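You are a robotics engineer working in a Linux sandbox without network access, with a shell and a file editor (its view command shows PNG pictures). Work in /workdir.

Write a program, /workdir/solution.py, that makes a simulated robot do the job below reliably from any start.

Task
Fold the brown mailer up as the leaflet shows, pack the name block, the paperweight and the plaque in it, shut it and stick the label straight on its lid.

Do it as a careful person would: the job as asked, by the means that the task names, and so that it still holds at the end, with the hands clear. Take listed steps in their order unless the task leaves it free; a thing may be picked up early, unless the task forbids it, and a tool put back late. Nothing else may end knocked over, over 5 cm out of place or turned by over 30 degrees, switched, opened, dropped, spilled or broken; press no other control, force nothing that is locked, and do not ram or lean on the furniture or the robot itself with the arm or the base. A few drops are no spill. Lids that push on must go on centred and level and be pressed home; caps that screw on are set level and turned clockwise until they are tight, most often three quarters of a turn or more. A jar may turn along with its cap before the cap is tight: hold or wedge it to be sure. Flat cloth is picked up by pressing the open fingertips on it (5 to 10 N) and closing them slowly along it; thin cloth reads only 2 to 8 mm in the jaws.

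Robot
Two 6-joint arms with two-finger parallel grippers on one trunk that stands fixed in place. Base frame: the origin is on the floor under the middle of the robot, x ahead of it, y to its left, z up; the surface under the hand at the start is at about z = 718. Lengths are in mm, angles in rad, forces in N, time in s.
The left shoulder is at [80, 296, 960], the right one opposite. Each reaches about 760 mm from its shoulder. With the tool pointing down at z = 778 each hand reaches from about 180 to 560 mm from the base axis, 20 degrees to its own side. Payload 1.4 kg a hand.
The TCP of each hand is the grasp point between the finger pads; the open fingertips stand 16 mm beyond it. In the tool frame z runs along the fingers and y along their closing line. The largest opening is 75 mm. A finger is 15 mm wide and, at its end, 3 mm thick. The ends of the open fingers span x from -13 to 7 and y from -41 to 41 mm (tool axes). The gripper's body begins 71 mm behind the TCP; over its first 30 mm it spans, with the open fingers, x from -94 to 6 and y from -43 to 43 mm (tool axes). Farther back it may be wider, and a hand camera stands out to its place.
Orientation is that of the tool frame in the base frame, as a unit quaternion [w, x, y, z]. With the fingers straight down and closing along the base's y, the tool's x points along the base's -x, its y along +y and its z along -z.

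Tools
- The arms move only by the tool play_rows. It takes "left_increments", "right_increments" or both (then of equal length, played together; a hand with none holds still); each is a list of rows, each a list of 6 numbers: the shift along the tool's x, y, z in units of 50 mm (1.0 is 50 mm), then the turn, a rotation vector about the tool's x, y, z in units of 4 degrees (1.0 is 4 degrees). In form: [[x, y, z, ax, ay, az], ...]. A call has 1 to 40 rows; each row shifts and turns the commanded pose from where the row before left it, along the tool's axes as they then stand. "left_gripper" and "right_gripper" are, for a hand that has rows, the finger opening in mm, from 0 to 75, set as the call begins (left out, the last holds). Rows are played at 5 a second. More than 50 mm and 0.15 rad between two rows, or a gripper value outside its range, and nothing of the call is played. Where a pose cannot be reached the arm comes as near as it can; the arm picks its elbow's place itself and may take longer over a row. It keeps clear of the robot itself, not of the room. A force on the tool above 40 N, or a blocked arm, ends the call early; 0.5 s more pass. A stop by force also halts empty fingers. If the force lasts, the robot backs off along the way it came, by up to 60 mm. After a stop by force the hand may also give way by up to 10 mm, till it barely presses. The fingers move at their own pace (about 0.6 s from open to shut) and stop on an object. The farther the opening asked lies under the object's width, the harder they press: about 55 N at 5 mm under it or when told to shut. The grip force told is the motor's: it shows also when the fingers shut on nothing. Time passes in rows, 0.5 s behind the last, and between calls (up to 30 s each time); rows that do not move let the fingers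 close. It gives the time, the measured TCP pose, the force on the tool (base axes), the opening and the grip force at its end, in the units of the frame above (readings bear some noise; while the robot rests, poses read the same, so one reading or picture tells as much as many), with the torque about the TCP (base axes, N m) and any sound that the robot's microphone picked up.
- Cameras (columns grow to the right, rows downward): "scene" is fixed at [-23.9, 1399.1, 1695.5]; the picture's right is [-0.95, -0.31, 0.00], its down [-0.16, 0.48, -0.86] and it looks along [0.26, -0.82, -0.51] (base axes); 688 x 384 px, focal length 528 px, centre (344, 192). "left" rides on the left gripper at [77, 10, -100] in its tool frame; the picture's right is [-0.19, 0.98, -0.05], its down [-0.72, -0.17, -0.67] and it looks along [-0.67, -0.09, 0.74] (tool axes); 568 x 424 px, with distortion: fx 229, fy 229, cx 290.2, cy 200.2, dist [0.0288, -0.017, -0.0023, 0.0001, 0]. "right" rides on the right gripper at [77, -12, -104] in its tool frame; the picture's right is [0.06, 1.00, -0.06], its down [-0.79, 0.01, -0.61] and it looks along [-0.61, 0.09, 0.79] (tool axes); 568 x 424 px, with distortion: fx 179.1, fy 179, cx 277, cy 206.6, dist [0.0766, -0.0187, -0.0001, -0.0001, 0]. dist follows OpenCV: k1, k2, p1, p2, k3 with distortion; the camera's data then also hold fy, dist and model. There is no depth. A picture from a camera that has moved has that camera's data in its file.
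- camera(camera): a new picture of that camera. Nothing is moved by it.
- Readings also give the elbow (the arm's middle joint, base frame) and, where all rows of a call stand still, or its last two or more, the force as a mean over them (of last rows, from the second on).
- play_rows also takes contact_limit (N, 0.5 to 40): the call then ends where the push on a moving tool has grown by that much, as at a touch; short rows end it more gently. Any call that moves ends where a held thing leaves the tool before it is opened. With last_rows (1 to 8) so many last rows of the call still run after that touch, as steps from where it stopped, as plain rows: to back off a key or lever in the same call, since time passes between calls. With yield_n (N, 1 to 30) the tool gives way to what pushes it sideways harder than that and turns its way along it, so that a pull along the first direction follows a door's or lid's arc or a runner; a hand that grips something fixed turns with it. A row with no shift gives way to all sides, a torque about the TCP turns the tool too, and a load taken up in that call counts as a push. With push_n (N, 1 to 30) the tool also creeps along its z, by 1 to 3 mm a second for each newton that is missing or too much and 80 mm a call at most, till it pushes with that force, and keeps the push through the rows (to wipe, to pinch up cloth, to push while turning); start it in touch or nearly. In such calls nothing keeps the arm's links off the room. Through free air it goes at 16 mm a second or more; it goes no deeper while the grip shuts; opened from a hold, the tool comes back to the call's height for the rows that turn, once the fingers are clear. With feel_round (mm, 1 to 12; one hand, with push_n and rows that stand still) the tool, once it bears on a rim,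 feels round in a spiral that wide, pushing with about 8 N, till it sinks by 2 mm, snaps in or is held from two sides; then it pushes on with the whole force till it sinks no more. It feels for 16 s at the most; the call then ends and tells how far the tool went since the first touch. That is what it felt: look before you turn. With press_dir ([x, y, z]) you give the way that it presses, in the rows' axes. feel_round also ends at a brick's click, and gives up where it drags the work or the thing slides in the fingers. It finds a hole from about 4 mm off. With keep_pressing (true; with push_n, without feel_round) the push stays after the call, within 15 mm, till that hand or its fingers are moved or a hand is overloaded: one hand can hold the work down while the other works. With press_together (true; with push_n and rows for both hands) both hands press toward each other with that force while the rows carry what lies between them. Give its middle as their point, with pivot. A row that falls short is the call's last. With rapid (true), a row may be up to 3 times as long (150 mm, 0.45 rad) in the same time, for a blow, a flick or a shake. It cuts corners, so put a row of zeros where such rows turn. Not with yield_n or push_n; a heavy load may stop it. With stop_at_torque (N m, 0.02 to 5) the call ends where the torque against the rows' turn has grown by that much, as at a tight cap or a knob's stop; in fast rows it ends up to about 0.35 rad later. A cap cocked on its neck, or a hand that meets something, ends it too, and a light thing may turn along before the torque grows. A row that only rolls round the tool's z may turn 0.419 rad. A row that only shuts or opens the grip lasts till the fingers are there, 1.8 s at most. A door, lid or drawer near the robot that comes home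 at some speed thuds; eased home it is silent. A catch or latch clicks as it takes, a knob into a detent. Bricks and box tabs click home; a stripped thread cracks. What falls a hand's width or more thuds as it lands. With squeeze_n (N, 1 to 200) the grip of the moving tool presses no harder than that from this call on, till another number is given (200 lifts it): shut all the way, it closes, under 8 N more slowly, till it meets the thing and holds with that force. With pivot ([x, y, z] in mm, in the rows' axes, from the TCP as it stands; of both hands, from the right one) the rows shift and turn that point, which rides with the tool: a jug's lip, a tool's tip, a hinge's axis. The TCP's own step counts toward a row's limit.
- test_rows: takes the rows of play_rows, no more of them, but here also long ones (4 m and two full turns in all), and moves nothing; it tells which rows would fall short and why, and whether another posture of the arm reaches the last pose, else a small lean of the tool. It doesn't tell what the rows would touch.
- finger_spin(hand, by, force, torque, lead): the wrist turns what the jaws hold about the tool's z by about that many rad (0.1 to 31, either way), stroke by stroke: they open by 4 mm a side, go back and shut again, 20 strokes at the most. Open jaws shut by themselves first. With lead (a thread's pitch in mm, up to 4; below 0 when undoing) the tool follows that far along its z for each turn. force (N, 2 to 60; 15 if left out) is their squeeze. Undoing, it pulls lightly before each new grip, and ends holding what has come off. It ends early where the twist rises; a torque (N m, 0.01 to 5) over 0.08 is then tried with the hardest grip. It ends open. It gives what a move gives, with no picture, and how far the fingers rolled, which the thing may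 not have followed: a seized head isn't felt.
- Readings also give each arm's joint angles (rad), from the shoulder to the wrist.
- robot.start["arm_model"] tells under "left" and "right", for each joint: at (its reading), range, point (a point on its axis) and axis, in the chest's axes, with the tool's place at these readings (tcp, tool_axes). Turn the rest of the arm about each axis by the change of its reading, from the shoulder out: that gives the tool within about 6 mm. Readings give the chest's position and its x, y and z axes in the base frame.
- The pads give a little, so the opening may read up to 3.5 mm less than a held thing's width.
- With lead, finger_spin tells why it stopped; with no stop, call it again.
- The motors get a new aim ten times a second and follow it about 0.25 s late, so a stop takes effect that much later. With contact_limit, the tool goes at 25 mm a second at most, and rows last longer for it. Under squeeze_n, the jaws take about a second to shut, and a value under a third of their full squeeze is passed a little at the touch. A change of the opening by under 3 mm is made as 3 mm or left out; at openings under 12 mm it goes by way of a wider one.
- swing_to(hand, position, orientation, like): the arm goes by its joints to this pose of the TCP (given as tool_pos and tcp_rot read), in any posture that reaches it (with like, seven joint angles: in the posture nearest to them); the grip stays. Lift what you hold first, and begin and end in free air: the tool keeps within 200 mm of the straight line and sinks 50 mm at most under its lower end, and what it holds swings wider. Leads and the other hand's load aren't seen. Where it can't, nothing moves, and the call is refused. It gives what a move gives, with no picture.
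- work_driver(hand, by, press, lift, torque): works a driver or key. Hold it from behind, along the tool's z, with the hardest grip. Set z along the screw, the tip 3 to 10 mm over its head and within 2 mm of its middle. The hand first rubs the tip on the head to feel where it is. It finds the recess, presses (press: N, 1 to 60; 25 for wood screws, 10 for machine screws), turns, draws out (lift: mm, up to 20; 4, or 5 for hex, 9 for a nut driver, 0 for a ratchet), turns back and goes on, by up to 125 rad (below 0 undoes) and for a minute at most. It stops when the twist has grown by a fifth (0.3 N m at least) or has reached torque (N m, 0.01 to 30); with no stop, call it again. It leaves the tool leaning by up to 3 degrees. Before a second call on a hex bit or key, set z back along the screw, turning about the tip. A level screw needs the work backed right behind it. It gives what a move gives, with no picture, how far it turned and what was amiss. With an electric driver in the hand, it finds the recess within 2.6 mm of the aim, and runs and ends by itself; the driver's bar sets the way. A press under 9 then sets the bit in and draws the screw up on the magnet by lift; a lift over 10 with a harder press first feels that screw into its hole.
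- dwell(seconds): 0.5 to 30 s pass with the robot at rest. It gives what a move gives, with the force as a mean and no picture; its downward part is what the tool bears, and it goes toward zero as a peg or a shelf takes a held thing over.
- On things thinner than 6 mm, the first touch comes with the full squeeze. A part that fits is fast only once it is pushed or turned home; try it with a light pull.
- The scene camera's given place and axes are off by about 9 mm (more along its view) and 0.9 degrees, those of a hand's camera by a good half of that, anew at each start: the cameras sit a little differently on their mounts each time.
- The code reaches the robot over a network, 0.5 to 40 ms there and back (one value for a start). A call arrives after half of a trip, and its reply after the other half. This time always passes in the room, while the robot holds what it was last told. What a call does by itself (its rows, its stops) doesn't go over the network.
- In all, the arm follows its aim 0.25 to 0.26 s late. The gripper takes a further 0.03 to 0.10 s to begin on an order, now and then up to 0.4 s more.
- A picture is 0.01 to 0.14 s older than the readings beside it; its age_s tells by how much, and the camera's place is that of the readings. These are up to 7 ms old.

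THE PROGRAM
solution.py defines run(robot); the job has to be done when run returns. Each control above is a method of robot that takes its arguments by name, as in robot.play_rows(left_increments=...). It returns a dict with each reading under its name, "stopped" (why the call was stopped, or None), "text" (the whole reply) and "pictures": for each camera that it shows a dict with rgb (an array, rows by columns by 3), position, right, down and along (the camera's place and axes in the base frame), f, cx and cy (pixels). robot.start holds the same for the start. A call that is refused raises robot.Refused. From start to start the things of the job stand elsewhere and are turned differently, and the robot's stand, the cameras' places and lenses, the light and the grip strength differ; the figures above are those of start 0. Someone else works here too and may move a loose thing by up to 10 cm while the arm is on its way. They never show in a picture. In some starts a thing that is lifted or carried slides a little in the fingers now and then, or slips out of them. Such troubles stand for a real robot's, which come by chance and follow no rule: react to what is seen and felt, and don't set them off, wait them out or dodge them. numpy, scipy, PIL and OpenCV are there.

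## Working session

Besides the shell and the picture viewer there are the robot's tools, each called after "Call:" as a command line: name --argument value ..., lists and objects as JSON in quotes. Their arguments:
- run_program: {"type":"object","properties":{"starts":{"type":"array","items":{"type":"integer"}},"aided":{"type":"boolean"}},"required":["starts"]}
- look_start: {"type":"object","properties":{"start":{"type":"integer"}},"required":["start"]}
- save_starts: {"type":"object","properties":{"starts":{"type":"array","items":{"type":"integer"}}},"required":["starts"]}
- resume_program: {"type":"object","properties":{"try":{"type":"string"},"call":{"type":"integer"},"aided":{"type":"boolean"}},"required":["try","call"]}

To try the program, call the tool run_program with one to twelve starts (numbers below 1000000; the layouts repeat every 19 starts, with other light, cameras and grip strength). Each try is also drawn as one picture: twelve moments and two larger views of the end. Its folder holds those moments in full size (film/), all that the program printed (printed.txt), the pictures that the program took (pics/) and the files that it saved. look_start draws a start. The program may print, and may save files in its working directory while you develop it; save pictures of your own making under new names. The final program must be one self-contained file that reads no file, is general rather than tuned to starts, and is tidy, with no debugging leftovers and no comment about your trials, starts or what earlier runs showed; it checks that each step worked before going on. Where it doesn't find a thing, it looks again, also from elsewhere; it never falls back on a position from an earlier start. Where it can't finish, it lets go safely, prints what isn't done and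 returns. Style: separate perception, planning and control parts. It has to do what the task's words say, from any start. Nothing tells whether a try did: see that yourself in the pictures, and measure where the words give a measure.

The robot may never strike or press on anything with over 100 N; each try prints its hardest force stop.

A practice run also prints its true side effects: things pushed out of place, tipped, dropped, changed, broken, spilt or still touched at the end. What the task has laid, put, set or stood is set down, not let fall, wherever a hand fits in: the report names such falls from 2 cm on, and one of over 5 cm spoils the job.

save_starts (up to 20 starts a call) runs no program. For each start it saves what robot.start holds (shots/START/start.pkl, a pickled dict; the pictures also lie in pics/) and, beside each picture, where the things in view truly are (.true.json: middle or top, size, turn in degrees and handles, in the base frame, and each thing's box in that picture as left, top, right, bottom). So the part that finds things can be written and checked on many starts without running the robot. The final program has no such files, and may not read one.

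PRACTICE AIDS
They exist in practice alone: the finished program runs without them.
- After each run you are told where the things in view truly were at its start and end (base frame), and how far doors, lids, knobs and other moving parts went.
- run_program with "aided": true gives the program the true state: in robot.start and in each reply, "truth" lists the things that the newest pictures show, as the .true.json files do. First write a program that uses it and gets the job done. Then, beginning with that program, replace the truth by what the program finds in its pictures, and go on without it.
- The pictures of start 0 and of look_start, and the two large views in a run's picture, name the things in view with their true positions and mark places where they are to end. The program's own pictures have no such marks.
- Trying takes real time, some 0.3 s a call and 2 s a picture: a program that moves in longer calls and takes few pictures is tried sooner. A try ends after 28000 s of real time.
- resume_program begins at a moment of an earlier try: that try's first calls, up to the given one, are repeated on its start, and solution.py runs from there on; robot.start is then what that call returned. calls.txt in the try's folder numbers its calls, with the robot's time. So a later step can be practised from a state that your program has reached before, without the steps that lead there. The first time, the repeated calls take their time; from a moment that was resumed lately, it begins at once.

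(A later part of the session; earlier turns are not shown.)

Call:
run_program --starts '[38,39,41,42,43,45,46,48]' --aided true

```text
start 38: the program ran to its end; ended at 440 s after 165 calls; force stops 1, the hardest at 42 N; side effects: none; picture: runs/085_start38/film.png
truly, at the start (base frame, mm): brown mailer middle [348.0, 55.0, 719.0], turned -104.0 degrees; name block middle [279.0, 279.0, 727.0], turned -32.0 degrees; brown mailer inside top [352.0, 54.0, 721.0], turned -104.0 degrees; paperweight middle [506.0, 215.0, 726.0], turned 172.0 degrees; plaque middle [595.0, 267.0, 726.0], turned -151.0 degrees; label middle [557.0, -175.0, 793.0], turned -118.0 degrees; brown mailer right outer wall middle [319.0, -58.0, 719.0], turned to -0.0 degrees (shut 90.0, open 0.0); brown mailer right wall top middle [312.0, -88.0, 719.0], turned to 0.0 degrees (shut 90.0, open 0.0); brown mailer right inner wall middle [304.0, -117.0, 719.0], turned to 0.0 degrees (shut 90.0, open 0.0); brown mailer right back ear middle [398.0, -70.0, 719.0], turned to 0.0 degrees (shut 90.0, open 0.0); brown mailer right front ear middle [244.0, -30.0, 719.0], turned to -0.0 degrees (shut 90.0, open 0.0); brown mailer back wall middle [427.0, 35.0, 719.0], turned to -0.0 degrees (shut 90.0, open 0.0); brown mailer front wall middle [270.0, 75.0, 719.0], turned to 0.0 degrees (shut 90.0, open 0.0); brown mailer right lid wing middle [480.0, -79.0, 719.0], turned to 0.0 degrees (shut 90.0, open 0.0); brown mailer left front ear middle [298.0, 179.0, 719.0], turned to -0.0 degrees (shut 90.0, open 0.0); brown mailer left wall top middle [384.0, 197.0, 719.0], turned to 0.0 degrees (shut 90.0, open 0.0)
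truly, at the end (base frame, mm): brown mailer middle [410.0, 57.0, 719.0], turned -175.0 degrees; name block middle [279.0, 279.0, 727.0], turned -32.0 degrees; brown mailer inside top [411.0, 53.0, 721.0], turned -175.0 degrees; paperweight middle [496.0, 405.0, 726.0], turned 137.0 degrees; plaque middle [595.0, 267.0, 726.0], turned -151.0 degrees; label middle [557.0, -175.0, 793.0], turned -118.0 degrees; brown mailer right lid wing middle [320.0, -15.0, 825.0], turned to 0.0 degrees (shut 90.0, open 0.0); brown mailer lid middle [416.0, -6.0, 824.0], turned to 20.2 degrees (shut 90.0, open 0.0); brown mailer right back ear middle [308.0, -13.0, 744.0], turned to -1.1 degrees (shut 90.0, open 0.0); brown mailer back wall middle [416.0, -3.0, 746.0], turned to 74.9 degrees (shut 90.0, open 0.0); brown mailer right outer wall middle [295.0, 47.0, 719.0], turned to 0.0 degrees (shut 90.0, open 0.0); brown mailer right front ear middle [297.0, 104.0, 745.0], turned to -0.6 degrees (shut 90.0, open 0.0); brown mailer front wall middle [405.0, 114.0, 746.0], turned to 83.6 degrees (shut 90.0, open 0.0); brown mailer right wall top middle [264.0, 44.0, 719.0], turned to 0.0 degrees (shut 90.0, open 0.0); brown mailer tuck flap middle [416.0, 1.0, 900.0], turned to 0.3 degrees (shut 90.0, open 0.0); brown mailer right inner wall middle [234.0, 41.0, 719.0], turned to 0.0 degrees (shut 90.0, open 0.0)
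truly, parts that move: brown mailer right outer wall turns from 90 (shut) to 0 (open) degrees: -0 at the start, -0 to 1.2 on the way, 0 at the end; brown mailer right wall top turns from 90 (shut) to 0 (open) degrees: 0 at the start, 0 to 0 on the way, 0 at the end; brown mailer right inner wall turns from 90 (shut) to 0 (open) degrees: 0 at the start, 0 to 0 on the way, 0 at the end; brown mailer right back ear turns from 90 (shut) to 0 (open) degrees: 0 at the start, -4.4 to 0 on the way, -1.1 at the end; brown mailer right front ear turns from 90 (shut) to 0 (open) degrees: -0 at the start, -13 to -0 on the way, -0.6 at the end; brown mailer back wall turns from 90 (shut) to 0 (open) degrees: -0 at the start, -0 to 136.7 on the way, 74.9 at the end; brown mailer front wall turns from 90 (shut) to 0 (open) degrees: 0 at the start, 0 to 140.9 on the way, 83.6 at the end; brown mailer right lid wing turns from 90 (shut) to 0 (open) degrees: 0 at the start, 0 to 0 on the way, 0 at the end

start 39: the program ran to its end; ended at 1000 s after 426 calls; force stops 0; side effects: none; picture: runs/085_start39/film.png
truly, at the start (base frame, mm): brown mailer middle [268.0, 51.0, 714.0], turned -99.0 degrees; name block middle [263.0, 327.0, 722.0], turned -121.0 degrees; brown mailer inside top [272.0, 50.0, 716.0], turned -99.0 degrees; paperweight middle [461.0, 191.0, 721.0], turned -138.0 degrees; plaque middle [355.0, 290.0, 721.0], turned -44.0 degrees; label middle [353.0, -410.0, 788.0], turned -89.0 degrees; brown mailer right outer wall middle [250.0, -64.0, 714.0], turned to -0.0 degrees (shut 90.0, open 0.0); brown mailer right back ear middle [330.0, -68.0, 714.0], turned to 0.0 degrees (shut 90.0, open 0.0); brown mailer right wall top middle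 [246.0, -94.0, 714.0], turned to 0.0 degrees (shut 90.0, open 0.0); brown mailer left inner wall middle [295.0, 226.0, 714.0], turned to 0.0 degrees (shut 90.0, open 0.0); brown mailer back wall middle [348.0, 39.0, 714.0], turned to -0.0 degrees (shut 90.0, open 0.0); brown mailer right front ear middle [173.0, -44.0, 714.0], turned to -0.0 degrees (shut 90.0, open 0.0); brown mailer right inner wall middle [241.0, -124.0, 714.0], turned to 0.0 degrees (shut 90.0, open 0.0); brown mailer left wall top middle [290.0, 196.0, 714.0], turned to 0.0 degrees (shut 90.0, open 0.0); brown mailer front wall middle [188.0, 63.0, 714.0], turned to 0.0 degrees (shut 90.0, open 0.0); brown mailer left back ear middle [363.0, 146.0, 714.0], turned to 0.0 degrees (shut 90.0, open 0.0)
truly, at the end (base frame, mm): brown mailer middle [453.0, 23.0, 714.0], turned -98.0 degrees; name block middle [259.0, 331.0, 722.0], turned -129.0 degrees; brown mailer inside top [457.0, 22.0, 716.0], turned -98.0 degrees; paperweight middle [458.0, 428.0, 721.0], turned 150.0 degrees; plaque middle [350.0, 297.0, 721.0], turned -55.0 degrees; label middle [353.0, -410.0, 788.0], turned -89.0 degrees; label feeder middle [396.0, -409.0, 750.0], turned -89.0 degrees; brown mailer left inner wall middle [476.0, 199.0, 715.0], turned to 0.0 degrees (shut 90.0, open 0.0); brown mailer left front ear middle [431.0, 112.0, 743.0], turned to 89.6 degrees (shut 90.0, open 0.0); brown mailer right inner wall middle [429.0, -153.0, 714.0], turned to -0.0 degrees (shut 90.0, open 0.0); brown mailer left wall top middle [472.0, 169.0, 715.0], turned to 0.0 degrees (shut 90.0, open 0.0); brown mailer right wall top middle [433.0, -123.0, 714.0], turned to -0.2 degrees (shut 90.0, open 0.0); brown mailer left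 outer wall middle [468.0, 138.0, 714.0], turned to 0.7 degrees (shut 90.0, open 0.0); brown mailer left lid wing middle [549.0, 108.0, 813.0], turned to -0.7 degrees (shut 90.0, open 0.0); brown mailer right lid wing middle [516.0, -82.0, 813.0], turned to 21.0 degrees (shut 90.0, open 0.0); brown mailer right front ear middle [408.0, -56.0, 743.0], turned to 90.7 degrees (shut 90.0, open 0.0)
truly, parts that move: brown mailer right outer wall turns from 90 (shut) to 0 (open) degrees: -0 at the start, -0.6 to 1.5 on the way, 0.2 at the end; brown mailer right back ear turns from 90 (shut) to 0 (open) degrees: 0 at the start, -7.8 to 141.9 on the way, 83.8 at the end; brown mailer right wall top turns from 90 (shut) to 0 (open) degrees: 0 at the start, -0.2 to 0.1 on the way, -0.2 at the end; brown mailer left inner wall turns from 90 (shut) to 0 (open) degrees: 0 at the start, 0 to 0 on the way, 0 at the end; brown mailer back wall turns from 90 (shut) to 0 (open) degrees: -0 at the start, -0 to 138.4 on the way, 57.1 at the end; brown mailer right front ear turns from 90 (shut) to 0 (open) degrees: -0 at the start, -11.3 to 153 on the way, 90.7 at the end; brown mailer right inner wall turns from 90 (shut) to 0 (open) degrees: 0 at the start, 0 to 0.2 on the way, -0 at the end; brown mailer left wall top turns from 90 (shut) to 0 (open) degrees: 0 at the start, 0 to 0 on the way, 0 at the end

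start 41: the program ran to its end; ended at 358 s after 160 calls; force stops 0; side effects: none; picture: runs/085_start41/film.png
truly, at the start (base frame, mm): brown mailer middle [435.0, -40.0, 731.0], turned -28.0 degrees; name block middle [375.0, 213.0, 738.0], turned 95.0 degrees; brown mailer inside top [437.0, -36.0, 732.0], turned -28.0 degrees; paperweight middle [597.0, 316.0, 737.0], turned -91.0 degrees; plaque middle [504.0, 346.0, 737.0], turned 166.0 degrees; label middle [477.0, -305.0, 805.0], turned -62.0 degrees; label feeder middle [515.0, -284.0, 767.0], turned -62.0 degrees; brown mailer front wall middle [398.0, -111.0, 731.0], turned to 0.0 degrees (shut 90.0, open 0.0); brown mailer right front ear middle [494.0, -160.0, 731.0], turned to -0.0 degrees (shut 90.0, open 0.0)
truly, at the end (base frame, mm): brown mailer middle [411.0, -61.0, 731.0], turned -27.0 degrees; name block middle [375.0, 213.0, 738.0], turned 95.0 degrees; brown mailer inside top [412.0, -58.0, 733.0], turned -27.0 degrees; paperweight middle [597.0, 316.0, 737.0], turned -91.0 degrees; plaque middle [504.0, 346.0, 737.0], turned 166.0 degrees; label middle [477.0, -305.0, 805.0], turned -62.0 degrees; label feeder middle [515.0, -284.0, 767.0], turned -62.0 degrees; brown mailer front wall middle [375.0, -131.0, 742.0], turned to 23.0 degrees (shut 90.0, open 0.0); brown mailer left lid wing middle [398.0, 126.0, 731.0], turned to 0.1 degrees (shut 90.0, open 0.0); brown mailer left front ear middle [279.0, -81.0, 741.0], turned to -0.1 degrees (shut 90.0, open 0.0); brown mailer right front ear middle [472.0, -180.0, 741.0], turned to 0.2 degrees (shut 90.0, open 0.0); brown mailer left back ear middle [350.0, 59.0, 731.0], turned to 0.9 degrees (shut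 90.0, open 0.0); brown mailer tuck flap middle [518.0, 149.0, 732.0], turned to 0.9 degrees (shut 90.0, open 0.0); brown mailer left inner wall middle [253.0, 19.0, 732.0], turned to 0.0 degrees (shut 90.0, open 0.0)
truly, parts that move: brown mailer front wall turns from 90 (shut) to 0 (open) degrees: 0 at the start, 0 to 59.1 on the way, 23 at the end; brown mailer right front ear turns from 90 (shut) to 0 (open) degrees: -0 at the start, -0 to 0.2 on the way, 0.2 at the end; brown mailer left lid wing turns from 90 (shut) to 0 (open) degrees: 0 at the start, 0 to 0.2 on the way, 0.1 at the end; brown mailer left back ear turns from 90 (shut) to 0 (open) degrees: 0 at the start, 0 to 0.9 on the way, 0.9 at the end; brown mailer left inner wall turns from 90 (shut) to 0 (open) degrees: 0 at the start, 0 to 0 on the way, 0 at the end; brown mailer left wall top turns from 90 (shut) to 0 (open) degrees: 0 at the start, -0.1 to 0 on the way, -0.1 at the end; brown mailer left outer wall turns from 90 (shut) to 0 (open) degrees: -0 at the start, -0 to 0.4 on the way, 0.4 at the end; brown mailer tuck flap turns from 90 (shut) to 0 (open) degrees: -0 at the start, -0 to 1.1 on the way, 0.9 at the end

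start 42: the program ran to its end; ended at 520 s after 191 calls; force stops 3, the hardest at 44 N; side effects: none; picture: runs/085_start42/film.png
truly, at the start (base frame, mm): brown mailer middle [338.0, 125.0, 726.0], turned -86.0 degrees; name block middle [283.0, 359.0, 733.0], turned -179.0 degrees; brown mailer inside top [342.0, 126.0, 727.0], turned -86.0 degrees; paperweight middle [490.0, 408.0, 732.0], turned 7.0 degrees; plaque middle [638.0, 377.0, 732.0], turned -77.0 degrees; label middle [514.0, -128.0, 800.0], turned -102.0 degrees; brown mailer right front ear middle [267.0, 11.0, 726.0], turned to -0.0 degrees (shut 90.0, open 0.0); brown mailer left inner wall middle [325.0, 302.0, 726.0], turned to 0.0 degrees (shut 90.0, open 0.0); brown mailer right outer wall middle [347.0, 10.0, 726.0], turned to -0.0 degrees (shut 90.0, open 0.0); brown mailer right wall top middle [350.0, -21.0, 726.0], turned to 0.0 degrees (shut 90.0, open 0.0); brown mailer left wall top middle [327.0, 272.0, 726.0], turned to 0.0 degrees (shut 90.0, open 0.0); brown mailer right inner wall middle [352.0, -51.0, 726.0], turned to 0.0 degrees (shut 90.0, open 0.0); brown mailer front wall middle [258.0, 119.0, 726.0], turned to 0.0 degrees (shut 90.0, open 0.0); brown mailer left outer wall middle [329.0, 241.0, 726.0], turned to -0.0 degrees (shut 90.0, open 0.0); brown mailer left front ear middle [251.0, 227.0, 726.0], turned to -0.0 degrees (shut 90.0, open 0.0); brown mailer right back ear middle [426.0, 24.0, 726.0], turned to 0.0 degrees (shut 90.0, open 0.0)
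truly, at the end (base frame, mm): brown mailer middle [294.0, 208.0, 726.0], turned 6.0 degrees; paperweight middle [527.0, 460.0, 733.0], turned 4.0 degrees; plaque middle [638.0, 377.0, 732.0], turned -77.0 degrees; label middle [514.0, -128.0, 800.0], turned -102.0 degrees; brown mailer tuck flap middle [298.0, 179.0, 878.0], turned to 1.5 degrees (shut 90.0, open 0.0); brown mailer lid middle [292.0, 229.0, 820.0], turned to 42.0 degrees (shut 90.0, open 0.0); brown mailer left lid wing middle [196.0, 217.0, 821.0], turned to 0.0 degrees (shut 90.0, open 0.0); brown mailer right lid wing middle [389.0, 239.0, 821.0], turned to 0.1 degrees (shut 90.0, open 0.0); brown mailer back wall middle [288.0, 262.0, 754.0], turned to 88.6 degrees (shut 90.0, open 0.0); brown mailer right back ear middle [396.0, 274.0, 752.0], turned to -1.4 degrees (shut 90.0, open 0.0); brown mailer left outer wall middle [179.0, 195.0, 726.0], turned to -0.4 degrees (shut 90.0, open 0.0); brown mailer front wall middle [303.0, 128.0, 733.0], turned to 14.2 degrees (shut 90.0, open 0.0); brown mailer right inner wall middle [471.0, 228.0, 726.0], turned to 0.1 degrees (shut 90.0, open 0.0); brown mailer left front ear middle [196.0, 117.0, 732.0], turned to -0.2 degrees (shut 90.0, open 0.0); brown mailer right front ear middle [411.0, 142.0, 732.0], turned to -0.2 degrees (shut 90.0, open 0.0)
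truly, parts that move: brown mailer right front ear turns from 90 (shut) to 0 (open) degrees: -0 at the start, -0.2 to -0 on the way, -0.2 at the end; brown mailer left inner wall turns from 90 (shut) to 0 (open) degrees: 0 at the start, 0 to 0 on the way, 0 at the end; brown mailer right outer wall turns from 90 (shut) to 0 (open) degrees: -0 at the start, -0 to 0.2 on the way, 0 at the end; brown mailer right wall top turns from 90 (shut) to 0 (open) degrees: 0 at the start, -0.1 to 0.3 on the way, -0.1 at the end; brown mailer left wall top turns from 90 (shut) to 0 (open) degrees: 0 at the start, -0.1 to 0 on the way, -0.1 at the end; brown mailer right inner wall turns from 90 (shut) to 0 (open) degrees: 0 at the start, 0 to 0.2 on the way, 0.1 at the end; brown mailer front wall turns from 90 (shut) to 0 (open) degrees: 0 at the start, 0 to 56.6 on the way, 14.2 at the end; brown mailer left outer wall turns from 90 (shut) to 0 (open) degrees: -0 at the start, -0.4 to 0.3 on the way, -0.4 at the end

start 43: the program ran to its end; ended at 1042 s after 447 calls; force stops 1, the hardest at 40 N; side effects: none; picture: runs/085_start43/film.png
truly, at the start (base frame, mm): brown mailer middle [424.0, 35.0, 727.0], turned -129.0 degrees; name block middle [550.0, 259.0, 735.0], turned -27.0 degrees; brown mailer inside top [427.0, 32.0, 729.0], turned -129.0 degrees; paperweight middle [452.0, 266.0, 734.0], turned 74.0 degrees; plaque middle [659.0, 201.0, 734.0], turned -131.0 degrees; label middle [504.0, -354.0, 801.0], turned -87.0 degrees; brown mailer left front ear middle [430.0, 169.0, 727.0], turned to -0.0 degrees (shut 90.0, open 0.0); brown mailer right front ear middle [294.0, 0.0, 727.0], turned to -0.0 degrees (shut 90.0, open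 0.0); brown mailer right inner wall middle [313.0, -104.0, 727.0], turned to 0.0 degrees (shut 90.0, open 0.0); brown mailer right wall top middle [332.0, -80.0, 727.0], turned to 0.0 degrees (shut 90.0, open 0.0); brown mailer front wall middle [361.0, 85.0, 727.0], turned to 0.0 degrees (shut 90.0, open 0.0); brown mailer right outer wall middle [352.0, -56.0, 727.0], turned to -0.0 degrees (shut 90.0, open 0.0); brown mailer left outer wall middle [497.0, 125.0, 727.0], turned to -0.0 degrees (shut 90.0, open 0.0); brown mailer left wall top middle [516.0, 149.0, 727.0], turned to 0.0 degrees (shut 90.0, open 0.0); brown mailer left inner wall middle [535.0, 173.0, 727.0], turned to 0.0 degrees (shut 90.0, open 0.0); brown mailer right back ear middle [419.0, -100.0, 727.0], turned to 0.0 degrees (shut 90.0, open 0.0)
truly, at the end (base frame, mm): brown mailer middle [470.0, 73.0, 727.0], turned -84.0 degrees; brown mailer inside top [474.0, 73.0, 729.0], turned -84.0 degrees; plaque middle [659.0, 201.0, 734.0], turned -131.0 degrees; label middle [504.0, -354.0, 801.0], turned -87.0 degrees; brown mailer left inner wall middle [453.0, 249.0, 729.0], turned to 0.4 degrees (shut 90.0, open 0.0); brown mailer left front ear middle [429.0, 155.0, 756.0], turned to 87.4 degrees (shut 90.0, open 0.0); brown mailer left wall top middle [456.0, 219.0, 728.0], turned to 0.9 degrees (shut 90.0, open 0.0); brown mailer left lid wing middle [537.0, 177.0, 827.0], turned to -0.6 degrees (shut 90.0, open 0.0); label feeder middle [547.0, -352.0, 763.0], turned -87.0 degrees; brown mailer left outer wall middle [459.0, 188.0, 728.0], turned to 0.7 degrees (shut 90.0, open 0.0); brown mailer left back ear middle [508.0, 164.0, 762.0], turned to 83.8 degrees (shut 90.0, open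 0.0); brown mailer tuck flap middle [539.0, 80.0, 902.0], turned to 1.0 degrees (shut 90.0, open 0.0); brown mailer front wall middle [414.0, 67.0, 754.0], turned to 84.1 degrees (shut 90.0, open 0.0); brown mailer lid middle [546.0, 80.0, 827.0], turned to 35.1 degrees (shut 90.0, open 0.0); brown mailer right inner wall middle [481.0, -39.0, 789.0], turned to 63.9 degrees (shut 90.0, open 0.0); brown mailer right wall top middle [483.0, -57.0, 767.0], turned to 30.7 degrees (shut 90.0, open 0.0)
truly, parts that move: brown mailer left front ear turns from 90 (shut) to 0 (open) degrees: -0 at the start, -13.4 to 148.9 on the way, 87.4 at the end; brown mailer right front ear turns from 90 (shut) to 0 (open) degrees: -0 at the start, -13.4 to 157 on the way, 93 at the end; brown mailer right inner wall turns from 90 (shut) to 0 (open) degrees: 0 at the start, -0.3 to 115.1 on the way, 63.9 at the end; brown mailer right wall top turns from 90 (shut) to 0 (open) degrees: 0 at the start, -0.5 to 49 on the way, 30.7 at the end; brown mailer front wall turns from 90 (shut) to 0 (open) degrees: 0 at the start, 0 to 141.1 on the way, 84.1 at the end; brown mailer right outer wall turns from 90 (shut) to 0 (open) degrees: -0 at the start, -0.3 to 91.2 on the way, 41.3 at the end; brown mailer left outer wall turns from 90 (shut) to 0 (open) degrees: -0 at the start, -0 to 3 on the way, 0.7 at the end; brown mailer left wall top turns from 90 (shut) to 0 (open) degrees: 0 at the start, 0 to 0.9 on the way, 0.9 at the end

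start 45: the program ran to its end; ended at 704 s after 273 calls; force stops 0; side effects: none; picture: runs/085_start45/film.png
truly, at the start (base frame, mm): brown mailer middle [394.0, 45.0, 721.0], turned -142.0 degrees; name block middle [310.0, 250.0, 729.0], turned 92.0 degrees; brown mailer inside top [396.0, 42.0, 723.0], turned -142.0 degrees; paperweight middle [392.0, 348.0, 728.0], turned -152.0 degrees; plaque middle [484.0, 423.0, 728.0], turned 45.0 degrees; label middle [491.0, -299.0, 795.0], turned -91.0 degrees; label feeder middle [534.0, -300.0, 757.0], turned -91.0 degrees; brown mailer right lid wing middle [416.0, -142.0, 721.0], turned to 0.0 degrees (shut 90.0, open 0.0); brown mailer tuck flap middle [539.0, -142.0, 721.0], turned to -0.0 degrees (shut 90.0, open 0.0); brown mailer right back ear middle [357.0, -85.0, 721.0], turned to 0.0 degrees (shut 90.0, open 0.0); brown mailer lid middle [492.0, -82.0, 721.0], turned to -0.0 degrees (shut 90.0, open 0.0); brown mailer right inner wall middle [254.0, -64.0, 721.0], turned to 0.0 degrees (shut 90.0, open 0.0)
truly, at the end (base frame, mm): brown mailer middle [430.0, 82.0, 721.0], turned -93.0 degrees; name block middle [310.0, 250.0, 729.0], turned 92.0 degrees; brown mailer inside top [434.0, 82.0, 723.0], turned -93.0 degrees; paperweight middle [392.0, 348.0, 728.0], turned -152.0 degrees; plaque middle [484.0, 423.0, 728.0], turned 45.0 degrees; label middle [491.0, -299.0, 795.0], turned -91.0 degrees; brown mailer left front ear middle [375.0, 193.0, 747.0], turned to -0.5 degrees (shut 90.0, open 0.0); brown mailer left inner wall middle [438.0, 259.0, 721.0], turned to 0.1 degrees (shut 90.0, open 0.0); brown mailer left wall top middle [437.0, 229.0, 721.0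], turned to -0.1 degrees (shut 90.0, open 0.0); brown mailer left lid wing middle [527.0, 175.0, 816.0], turned to 0.0 degrees (shut 90.0, open 0.0); brown mailer left outer wall middle [435.0, 198.0, 721.0], turned to 0.2 degrees (shut 90.0, open 0.0); label feeder middle [534.0, -300.0, 757.0], turned -91.0 degrees; brown mailer front wall middle [370.0, 85.0, 748.0], turned to 76.7 degrees (shut 90.0, open 0.0); brown mailer tuck flap middle [528.0, 78.0, 891.0], turned to 1.1 degrees (shut 90.0, open 0.0); brown mailer left back ear middle [505.0, 188.0, 741.0], turned to -1.1 degrees (shut 90.0, open 0.0); brown mailer right inner wall middle [422.0, -94.0, 722.0], turned to -0.0 degrees (shut 90.0, open 0.0)
truly, parts that move: brown mailer right lid wing turns from 90 (shut) to 0 (open) degrees: 0 at the start, 0 to 0 on the way, 0 at the end; brown mailer tuck flap turns from 90 (shut) to 0 (open) degrees: -0 at the start, -0 to 5.4 on the way, 1.1 at the end; brown mailer right back ear turns from 90 (shut) to 0 (open) degrees: 0 at the start, -4.2 to 0 on the way, -1.1 at the end; brown mailer lid turns from 90 (shut) to 0 (open) degrees: -0 at the start, -0 to 68.4 on the way, 35.2 at the end; brown mailer right inner wall turns from 90 (shut) to 0 (open) degrees: 0 at the start, 0 to 0 on the way, -0 at the end; brown mailer left front ear turns from 90 (shut) to 0 (open) degrees: -0 at the start, -14.2 to -0 on the way, -0.5 at the end; brown mailer front wall turns from 90 (shut) to 0 (open) degrees: 0 at the start, 0 to 141.5 on the way, 76.7 at the end; brown mailer right front ear turns from 90 (shut) to 0 (open) degrees: -0 at the start, -28.8 to -0 on the way, -19.5 at the end

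start 46: the program ran to its end; ended at 984 s after 416 calls; force stops 1, the hardest at 49 N; side effects: none; picture: runs/085_start46/film.png
truly, at the start (base frame, mm): brown mailer middle [458.0, 58.0, 726.0], turned 168.0 degrees; name block middle [267.0, 302.0, 733.0], turned 65.0 degrees; brown mailer inside top [457.0, 54.0, 727.0], turned 168.0 degrees; paperweight middle [361.0, 422.0, 732.0], turned -68.0 degrees; plaque middle [478.0, 274.0, 732.0], turned -171.0 degrees; label middle [549.0, -261.0, 800.0], turned -78.0 degrees; brown mailer right back ear middle [335.0, 2.0, 726.0], turned to 0.0 degrees (shut 90.0, open 0.0); brown mailer right lid wing middle [330.0, -80.0, 726.0], turned to 0.0 degrees (shut 90.0, open 0.0); brown mailer right front ear middle [368.0, 158.0, 726.0], turned to -0.0 degrees (shut 90.0, open 0.0); brown mailer right inner wall middle [284.0, 94.0, 726.0], turned to 0.0 degrees (shut 90.0, open 0.0); brown mailer right wall top middle [314.0, 88.0, 726.0], turned to 0.0 degrees (shut 90.0, open 0.0); brown mailer right outer wall middle [344.0, 82.0, 726.0], turned to -0.0 degrees (shut 90.0, open 0.0); brown mailer front wall middle [474.0, 137.0, 726.0], turned to 0.0 degrees (shut 90.0, open 0.0); brown mailer lid middle [425.0, -99.0, 726.0], turned to -0.0 degrees (shut 90.0, open 0.0); brown mailer back wall middle [441.0, -21.0, 726.0], turned to -0.0 degrees (shut 90.0, open 0.0); brown mailer tuck flap middle [410.0, -173.0, 726.0], turned to -0.0 degrees (shut 90.0, open 0.0)
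truly, at the end (base frame, mm): brown mailer middle [415.0, 84.0, 726.0], turned -92.0 degrees; name block middle [267.0, 302.0, 733.0], turned 65.0 degrees; brown mailer inside top [419.0, 84.0, 727.0], turned -92.0 degrees; paperweight middle [361.0, 422.0, 732.0], turned -68.0 degrees; plaque middle [511.0, 421.0, 732.0], turned 179.0 degrees; label middle [549.0, -261.0, 800.0], turned -78.0 degrees; brown mailer left front ear middle [384.0, 176.0, 754.0], turned to 75.7 degrees (shut 90.0, open 0.0); brown mailer left inner wall middle [419.0, 261.0, 727.0], turned to 0.1 degrees (shut 90.0, open 0.0); brown mailer left lid wing middle [498.0, 179.0, 824.0], turned to -0.1 degrees (shut 90.0, open 0.0); brown mailer left wall top middle [419.0, 231.0, 726.0], turned to 0.3 degrees (shut 90.0, open 0.0); brown mailer left outer wall middle [418.0, 200.0, 726.0], turned to 0.6 degrees (shut 90.0, open 0.0); brown mailer tuck flap middle [490.0, 82.0, 899.0], turned to -1.0 degrees (shut 90.0, open 0.0); brown mailer left back ear middle [467.0, 174.0, 760.0], turned to 74.1 degrees (shut 90.0, open 0.0); brown mailer front wall middle [359.0, 86.0, 753.0], turned to 84.8 degrees (shut 90.0, open 0.0); brown mailer lid middle [495.0, 82.0, 823.0], turned to 38.6 degrees (shut 90.0, open 0.0); brown mailer right inner wall middle [411.0, -44.0, 792.0], turned to 49.3 degrees (shut 90.0, open 0.0)
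truly, parts that move: brown mailer right back ear turns from 90 (shut) to 0 (open) degrees: 0 at the start, -5.6 to 144.1 on the way, 85.1 at the end; brown mailer right lid wing turns from 90 (shut) to 0 (open) degrees: 0 at the start, -0.4 to 0 on the way, -0.4 at the end; brown mailer right front ear turns from 90 (shut) to 0 (open) degrees: -0 at the start, -17.2 to 149.4 on the way, 88.3 at the end; brown mailer right inner wall turns from 90 (shut) to 0 (open) degrees: 0 at the start, -1.6 to 100.7 on the way, 49.3 at the end; brown mailer right wall top turns from 90 (shut) to 0 (open) degrees: 0 at the start, 0 to 20.9 on the way, 17.9 at the end; brown mailer right outer wall turns from 90 (shut) to 0 (open) degrees: -0 at the start, -0.1 to 91.2 on the way, 38.3 at the end; brown mailer front wall turns from 90 (shut) to 0 (open) degrees: 0 at the start, 0 to 142.3 on the way, 84.8 at the end; brown mailer lid turns from 90 (shut) to 0 (open) degrees: -0 at the start, -0.7 to 75.6 on the way, 38.6 at the end

start 48: the program ran to its end; ended at 543 s after 224 calls; force stops 1, the hardest at 40 N; side effects: none; picture: runs/085_start48/film.png
truly, at the start (base frame, mm): brown mailer middle [321.0, -77.0, 727.0], turned -104.0 degrees; name block middle [330.0, 171.0, 734.0], turned -35.0 degrees; brown mailer inside top [325.0, -78.0, 728.0], turned -104.0 degrees; paperweight middle [588.0, -34.0, 733.0], turned -159.0 degrees; plaque middle [451.0, 144.0, 733.0], turned 52.0 degrees; label middle [234.0, -475.0, 801.0], turned -115.0 degrees; brown mailer left front ear middle [270.0, 47.0, 727.0], turned to -0.0 degrees (shut 90.0, open 0.0); brown mailer right outer wall middle [293.0, -189.0, 727.0], turned to -0.0 degrees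 (shut 90.0, open 0.0); brown mailer right wall top middle [286.0, -219.0, 727.0], turned to 0.0 degrees (shut 90.0, open 0.0); brown mailer right inner wall middle [278.0, -249.0, 727.0], turned to 0.0 degrees (shut 90.0, open 0.0); brown mailer right front ear middle [218.0, -163.0, 727.0], turned to -0.0 degrees (shut 90.0, open 0.0); brown mailer left outer wall middle [349.0, 36.0, 727.0], turned to -0.0 degrees (shut 90.0, open 0.0); brown mailer left wall top middle [357.0, 66.0, 727.0], turned to 0.0 degrees (shut 90.0, open 0.0); brown mailer right back ear middle [372.0, -201.0, 727.0], turned to 0.0 degrees (shut 90.0, open 0.0); brown mailer left inner wall middle [364.0, 95.0, 727.0], turned to 0.0 degrees (shut 90.0, open 0.0); brown mailer front wall middle [243.0, -57.0, 727.0], turned to 0.0 degrees (shut 90.0, open 0.0)
truly, at the end (base frame, mm): brown mailer middle [380.0, 48.0, 727.0], turned -176.0 degrees; name block middle [627.0, 286.0, 734.0], turned 1.0 degrees; brown mailer inside top [380.0, 44.0, 728.0], turned -176.0 degrees; paperweight middle [588.0, -34.0, 733.0], turned -159.0 degrees; label middle [234.0, -475.0, 801.0], turned -115.0 degrees; label feeder middle [273.0, -493.0, 763.0], turned -115.0 degrees; brown mailer tuck flap middle [397.0, -188.0, 727.0], turned to 0.6 degrees (shut 90.0, open 0.0); brown mailer right front ear middle [266.0, 117.0, 737.0], turned to -0.2 degrees (shut 90.0, open 0.0); brown mailer right lid wing middle [295.0, -120.0, 727.0], turned to 0.1 degrees (shut 90.0, open 0.0); leaflet middle [595.0, -379.0, 858.0], turned -126.0 degrees; brown mailer front wall middle [374.0, 126.0, 737.0], turned to 22.7 degrees (shut 90.0, open 0.0); brown mailer lid middle [392.0, -112.0, 727.0], turned to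 0.1 degrees (shut 90.0, open 0.0); brown mailer left front ear middle [482.0, 133.0, 737.0], turned to 0.1 degrees (shut 90.0, open 0.0); brown mailer right back ear middle [278.0, -40.0, 727.0], turned to 0.1 degrees (shut 90.0, open 0.0); brown mailer right outer wall middle [264.0, 39.0, 727.0], turned to -0.0 degrees (shut 90.0, open 0.0); brown mailer right wall top middle [233.0, 37.0, 727.0], turned to 0.2 degrees (shut 90.0, open 0.0)
truly, parts that move: brown mailer left front ear turns from 90 (shut) to 0 (open) degrees: -0 at the start, -0 to 0.1 on the way, 0.1 at the end; brown mailer right outer wall turns from 90 (shut) to 0 (open) degrees: -0 at the start, -0 to 0.5 on the way, -0 at the end; brown mailer right wall top turns from 90 (shut) to 0 (open) degrees: 0 at the start, 0 to 0.2 on the way, 0.2 at the end; brown mailer right inner wall turns from 90 (shut) to 0 (open) degrees: 0 at the start, 0 to 0.2 on the way, 0.2 at the end; brown mailer right front ear turns from 90 (shut) to 0 (open) degrees: -0 at the start, -0.2 to -0 on the way, -0.2 at the end; brown mailer left outer wall turns from 90 (shut) to 0 (open) degrees: -0 at the start, -0 to 1 on the way, 0.1 at the end; brown mailer left wall top turns from 90 (shut) to 0 (open) degrees: 0 at the start, -0.1 to 0 on the way, -0.1 at the end; brown mailer right back ear turns from 90 (shut) to 0 (open) degrees: 0 at the start, 0 to 0.1 on the way, 0.1 at the end
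```

```bash
cd /workdir; ls; wc -l src/*.py tools/*.py; cat solution.py; ls runs | tail -20
```

```text
crop.py
dev
mont.py
pics
runs
shots
show_true.py
solution.py
src
start0
tools
v
    96 src/arm.py
   199 src/belief.py
   261 src/folds.py
   132 src/geometry.py
   232 src/hands.py
   163 src/job.py
    90 src/loads.py
   121 src/mailer.py
   133 src/motion.py
   245 src/planner.py
    56 src/route.py
   122 src/sight.py
   125 src/steps.py
   216 src/things.py
    85 tools/devjob.py
     7 tools/ed.py
    27 tools/harness.py
    21 tools/t_close.py
    52 tools/t_plan.py
    27 tools/viz.py
  2410 total
import sys; sys.path.insert(0,'/workdir/tools')
from devjob import main
def run(robot): main(robot,most=3)
081_start50
081_start51
081_start52
081_start54
081_start56
082_start38
082_start43
082_start46
082_start48
083_start38
083_start46
084_start38
085_start38
085_start39
085_start41
085_start42
085_start43
085_start45
085_start46
085_start48
```

```bash
cd /workdir; cat src/geometry.py src/mailer.py src/motion.py
```

```text
import re
from collections import Counter, namedtuple
from contextlib import ExitStack, contextmanager, suppress
from itertools import product

import cv2
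import numpy as np
from scipy import ndimage, optimize, spatial, special
from scipy.spatial.transform import Rotation

# ======================================================================================================
# Geometry (mm, N; angles in degrees, but joint angles and rotation vectors in rad)
# ======================================================================================================

DEG = np.pi / 180
X, Y, Z = np.eye(3)


class Setback(Exception):
    """A step did not go as meant: the hands let go, and the job is looked at anew."""


def norm(v):
    return np.linalg.norm(v, axis=-1)


def unit(v):
    return np.asarray(v, float) / (norm(v)[..., None] + 1e-12)


def dot(a, b):
    return (a * b).sum(-1)


def wrap(degrees, period=360):
    return (degrees + period / 2) % period - period / 2


def grid(*axes):
    return np.stack(np.meshgrid(*axes, indexing='ij'), -1).astype(float)


def heading(azimuth):
    return np.array([np.cos(azimuth * DEG), np.sin(azimuth * DEG), 0])


def turn(axis, angle):
    """Rotation matrices about coordinate axis 0, 1 or 2."""
    R = np.zeros(np.shape(angle) + (3, 3))
    i, j = (axis + 1) % 3, (axis + 2) % 3
    R[..., axis, axis] = 1
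    R[..., i, i] = R[..., j, j] = np.cos(angle)
    R[..., j, i], R[..., i, j] = np.sin(angle), -np.sin(angle)
    return R


def rot(vector):
    return cv2.Rodrigues(np.asarray(vector, float))[0]


def rotvec(R):
    return Rotation.from_matrix(R).as_rotvec()


def axes(z, x):
    """The rotation with this z axis and its x axis as near to x as may be."""
    y = unit(np.cross(z, x))
    return np.column_stack([np.cross(y, unit(z)), y, unit(z)])


def frame(R, p=(0, 0, 0)):
    T = np.zeros(np.broadcast_shapes(np.shape(R)[:-2], np.shape(p)[:-1]) + (4, 4))
    T[..., :3, :3], T[..., :3, 3], T[..., 3, 3] = R, p, 1
    return T


def shift(x, y, z):
    return frame(np.eye(3), (x, y, z))


def level(place, height):
    """Level frames from places (x, y, yaw)."""
    place = np.asarray(place, float)
    return frame(turn(2, place[..., 2] * DEG), place * [1, 1, 0] + height * Z)


def place_of(T):
    return np.array([T[0, 3], T[1, 3], np.arctan2(T[1, 0], T[0, 0]) / DEG])


def about(point, axis, degrees):
    R = rot(unit(axis) * degrees * DEG)
    return frame(R, point - R @ point)


def inv(T):
    return frame(T[:3, :3].T, -T[:3, :3].T @ T[:3, 3])


def apply(T, points):
    """Points in one frame, or a list of points in each of many frames."""
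    origin = T[:3, 3] if T.ndim == 2 else T[..., None, :3, 3]
    return np.asarray(points, float) @ np.swapaxes(T[..., :3, :3], -1, -2) + origin


def nudged(T, twist):
    return frame(rot(twist[3:]) @ T[:3, :3], T[:3, 3] + twist[:3])


def blend(A, B, share):
    return nudged(A, share * np.r_[B[:3, 3] - A[:3, 3], rotvec(B[:3, :3] @ A[:3, :3].T)])


def solid(T, low, high):
    """A cuboid, as the frame of its middle and its half sizes."""
    return T @ shift(*np.add(low, high) / 2), np.subtract(high, low) / 2


def clearance(centres, radii, solids):
    """The least distance between sets of balls and some cuboids."""
    least = np.full(centres.shape[:-2], 1e3)
    for T, half in solids:
        out = abs((centres - T[:3, 3]) @ T[:3, :3]) - half
        least = np.minimum(least, (norm(np.maximum(out, 0)) + np.minimum(out.max(-1), 0) - radii).min(-1))
    return least


def apart(first, second):
    """The least distance between two sets of balls."""
    (a, a_radii), (b, b_radii) = first, second
    square = dot(a, a)[..., :, None] + dot(b, b)[..., None, :] - 2 * a @ np.swapaxes(b, -1, -2)
    return (np.sqrt(np.maximum(square, 0)) - a_radii[:, None] - b_radii).min((-1, -2))
from arm import *

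# ======================================================================================================
# Model of the mailer: origin in the middle of its floor, x to its right, y toward its lid
# ======================================================================================================

HALF_CARD = 1.5
Panel = namedtuple('Panel', 'parent hinge outward outline')


def cut_panels():
    def mirrored(outline):
        return [(-x, y) for x, y in outline[::-1]]

    middle = {
        'floor': (None, 0, [(88, -53.5), (88, 53.5)]),
        'front': ('floor', -53.5, [(4, -97), (8, -99.5), (10.5, -103.5), (11, -107.5), (85, -107.5),
                                   (85, -53.5)]),
        'back': ('floor', 53.5, [(85, 53.5), (85, 108.5), (77, 108.5)]),
        'lid': ('back', 108.5, [(77, 108.5), (77, 204), (77, 212), (72.5, 212)]),
        'tuck': ('lid', 212, [(72.5, 212), (71.7, 240), (69, 249.7), (62.2, 257), (52, 260.5)])}
    ear = [(85, 56.5), (130, 56.5), (133.5, 59.5), (133.5, 90.6), (109, 104), (85, 106)]
    sides = {
        'front ear': ('front', 85, [(x, -y) for x, y in ear[::-1]]),
        'back ear': ('back', 85, ear),
        'wing': ('lid', 77, [(77, 110), (84, 112), (96, 119.3), (108, 130.7), (122.3, 154.5), (122.3, 189),
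                             (77, 205)]),
        'outer': ('floor', 88, [(88, -54.5), (143, -54.5), (143, -50.5), (143, 50.5), (143, 54.5),
                                (88, 54.5)]),
        'top': ('outer', 143, [(143, -50.5), (150, -50.5), (150, 50.5), (143, 50.5)]),
        'inner': ('top', 150, [(150, -50.5), (202, -47.5), (202, -36), (204.5, -34), (204.5, -20), (202, -18),
                               (202, 18), (204.5, 20), (204.5, 34), (202, 36), (202, 47.5), (150, 50.5)])}
    panels = {name: Panel(parent, y * Y, np.sign(y) * Y, np.array(half + mirrored(half)))
              for name, (parent, y, half) in middle.items()}
    for (side, sign), (name, (parent, x, outline)) in product((('right ', 1), ('left ', -1)), sides.items()):
        panels[side + name] = Panel(side + parent if parent in sides else parent, sign * x * X, sign * X,
                                    np.array(outline if sign > 0 else mirrored(outline), float))
    return panels


PANELS = cut_panels()
NAMES = list(PANELS)
HINGES = NAMES[1:]
SLOTS = [np.array([(78.5, 16), (78.5, 38), (83.5, 38), (83.5, 16)])[::i * j] * (i, j)
         for i, j in product((1, -1), repeat=2)]


def draw_blank():
    sheet = np.zeros((800, 880), np.uint8)
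    for number, panel in enumerate(PANELS.values()):
        cv2.fillPoly(sheet, [np.round((panel.outline + [220, 120]) * 2).astype(np.int32)], number + 1)
    return sheet.astype(int) - 1


BLANK = draw_blank()


def panel_at(points):
    """The number of the panel at points of the flat blank, or -1."""
    cell = np.clip(np.round((points[..., :2] + [220, 120]) * 2), 0, [879, 799]).astype(int)
    return BLANK[cell[..., 1], cell[..., 0]]


def hangs_on(name, hinge):
    return name is not None and (name == hinge or hangs_on(PANELS[name].parent, hinge))


def panel_frame(name, angles):
    """Takes a panel's points from the flat blank to where the folds put them."""
    panel = PANELS[name]
    if panel.parent is None:
        return np.eye(4)
    fold = about(panel.hinge, (panel.outward[1], -panel.outward[0], 0), angles.get(name, 0))
    return panel_frame(panel.parent, angles) @ fold


def panel_frames(box, angles):
    return box @ np.array([panel_frame(name, angles) for name in NAMES])


def folded(frames, numbers, points):
    return np.einsum('nij,nj->ni', frames[numbers, :3, :3], points) + frames[numbers, :3, 3]


def panel_solids(box, angles):
    return [solid(T, np.r_[panel.outline.min(0), -HALF_CARD], np.r_[panel.outline.max(0), HALF_CARD])
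            for T, panel in zip(panel_frames(box, angles), PANELS.values())]


def sample_edges(step=5):
    """Points along the panels' borders: panel, place, outward normal, and the panel beyond (or -1)."""
    samples = []
    for number, panel in enumerate(PANELS.values()):
        for outline in [panel.outline] + ([] if panel.parent else SLOTS):
            corners = np.c_[outline, np.zeros(len(outline))]
            for a, b in zip(corners, np.roll(corners, -1, 0)):
                count = max(1, int(norm(b - a) / step - 1)) if norm(b - a) >= 7 else 0
                samples += [(number, (a + b) / 2 + unit(b - a) * step * (i - (count - 1) / 2),
                             np.cross(unit(b - a), Z)) for i in range(count)]
    numbers, points, normals = map(np.array, zip(*samples))
    return numbers, points, normals, panel_at(points + normals)


def sample_faces(step=12):
    points = grid(np.arange(-198, 200, step), np.arange(-102, 260, step), [0]).reshape(-1, 3)
    points = points[panel_at(points) >= 0]
    return panel_at(points), points


EDGE_PANEL, EDGE_POINT, EDGE_NORMAL, EDGE_BEYOND = sample_edges()
FACE_PANEL, FACE_POINT = sample_faces()
MOVED_BY = np.array([[hangs_on(name, hinge) for hinge in HINGES] for name in NAMES])


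def swap_sides(angles):
    """The folds of the mailer's mirror image."""
    def twin(name):
        side, _, part = name.partition(' ')
        return f'{OTHER[side]} {part}' if part else name

    return {twin(name): angle for name, angle in angles.items()}
from route import *

# ======================================================================================================
# Control: moving the arms
# ======================================================================================================

Key = namedtuple('Key', 'pose force', defaults=[np.zeros(3)])


def placed(key, origin, mirror):
    """A key that was given in a thing's frame (or in each of many), in the robot's."""
    T = origin * [mirror, 1, 1, 1]
    return Key(T @ key.pose * [1, mirror, 1, 1], T[..., :3, :3] @ key.force)


def between(a, b, share):
    return Key(blend(a.pose, b.pose, share), a.force + share * (b.force - a.force))


def subdivide(start, stops, step, turning):
    """Puts enough keys between the stops, each a dict by hand, for all hands to move in small steps."""
    rows = []
    for stop in stops:
        count = 1 + int(max(max(norm(key.pose[:3, 3] - start[hand].pose[:3, 3]) / step,
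                                norm(rotvec(key.pose[:3, :3] @ start[hand].pose[:3, :3].T)) / turning
                                + norm(key.force - start[hand].force) / 8) for hand, key in stop.items()))
        rows += [{hand: between(start[hand], key, (i + 1) / count) for hand, key in stop.items()}
                 for i in range(count)]
        start = stop
    return rows


class Arms:
    """Takes the tools to true poses, with forces at the fingertips."""

    def __init__(self, robot, belief, obstacles):
        self.robot, self.belief = robot, belief
        self.reading = {hand: Reading(robot.start, hand) for hand in HANDS}
        self.obstacles = obstacles
        self.command, self.goal, self.lag, self.loads = {}, {}, {}, {}
        self.clicks = 0
        for hand in HANDS:
            self.rebase(hand)

    def call(self, control, **arguments):
        try:
            reply = getattr(self.robot, control)(**arguments)
        except self.robot.Refused as refusal:
            raise Setback(f'the robot refused: {refusal}') from refusal
        self.clicks += reply['text'].count('click')
        if 'clock' in reply:
            self.reading = {hand: Reading(reply, hand) for hand in HANDS}
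        return reply

    def pose(self, hand):
        return self.belief.tool(self.reading[hand])

    def balls(self, hand):
        return balls(hand, inverse(hand, self.pose(hand))[0], self.reading[hand].gap)

    def view(self, hand):
        return View(self.call('camera', camera=hand)['pictures'][hand], self.reading[hand])

    def rebase(self, hand):
        self.command[hand], self.goal[hand] = Key(self.reading[hand].pose), Key(self.pose(hand))
        self.lag[hand] = self.reading[hand].joints, np.zeros(6)

    def synchronise(self, hand):
        """Rows are relative; one absolute move makes the commanded pose exactly known."""
        T = self.command[hand].pose
        self.call('swing_to', hand=hand, position=T[:3, 3].tolist(),
                  orientation=np.roll(Rotation.from_matrix(T[:3, :3]).as_quat(), 1).tolist())

    def order(self, hand, key):
        """The pose to command for a key, allowing for the arm's errors, softness and friction."""
        q = self.belief.joints_for(hand, key.pose)
        before, lag = self.lag[hand]
        self.lag[hand] = q, np.clip(lag + 1.5 * (q - before), -JOINT_LAG, JOINT_LAG)
        q = loaded(hand, q, key.force) + self.lag[hand][1]
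        return Key(forward(hand, np.clip(q, LIMITS[0] + .01, LIMITS[1] - .01))[0])

    def play(self, stops, step=25, hold=0, **options):
        """Moves through stops, each a dict of keys by hand, and rests for some rows at the last."""
        rows = [{hand: self.order(hand, key) for hand, key in row.items()}
                for row in subdivide(self.goal, stops + stops[-1:] * hold, step, .12)]
        self.goal.update(stops[-1])
        while rows := subdivide(self.command, rows, 49, .145):
            increments = {hand + '_increments': [] for hand in rows[0]}
            for row in rows[:40]:
                for hand, key in row.items():
                    move = inv(self.command[hand].pose) @ key.pose
                    increments[hand + '_increments'].append(
                        np.r_[move[:3, 3] / 50, rotvec(move[:3, :3]) / (4 * DEG)].tolist())
                self.command.update(row)
            reply = self.call('play_rows', **increments, **options)
            let_go = re.search(r'row (\d+).*held thing', reply['text'])
            if let_go and not any(hand in self.loads for hand in rows[0]):
                rows = rows[min(int(let_go[1]), len(rows)) - 1:]
                self.command.update(rows[0])
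                for hand in rows[0]:
                    self.synchronise(hand)
            elif reply['stopped'] or 'short by' in reply['text']:
                for hand in rows[0]:
                    self.rebase(hand)
                raise Setback(f'a move ended early ({reply["stopped"] or "out of reach"})')
            else:
                rows = rows[40:]

    def travel(self, hand, T, gap=None):
        """Goes to a pose on a way that keeps the arm and its load clear of everything."""
        other_arm, solids = self.balls(OTHER[hand]), self.obstacles()
        grip = {} if gap is None else {hand + '_gripper': gap}
        if grip and gap < self.reading[hand].gap - 10:
            self.play([{hand: self.goal[hand]}], **grip)

        def room(q):
            arm = balls(hand, q, self.reading[hand].gap if gap is None else gap)
            least = np.minimum(clearance(*arm, solids), apart(arm, other_arm) - 10)
            if hand in self.loads:
                least = np.minimum(least, clearance(apply(forward(hand, q)[0], self.loads[hand]), 0, solids))
            return least

        for berth in (20, 8):
            path = find_route(inverse(hand, self.goal[hand].pose)[0], inverse(hand, T)[0], room, berth)
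            if path is not None:
                poses = forward(hand, resample(path, joint_distance(path[1:], path[:-1]), 24))[0]
                return self.play([{hand: Key(pose)} for pose in poses[1:]], 45, **grip)
        raise Setback(f'no free way for the {hand} hand')

    def park(self, hand):
        T = forward(hand, np.array([.25 * SIDE[hand], -.25, 1.85, 1.3, 0, 0]))[0]
        if not np.allclose(T, self.goal[hand].pose):
            self.travel(hand, T, 75)
```

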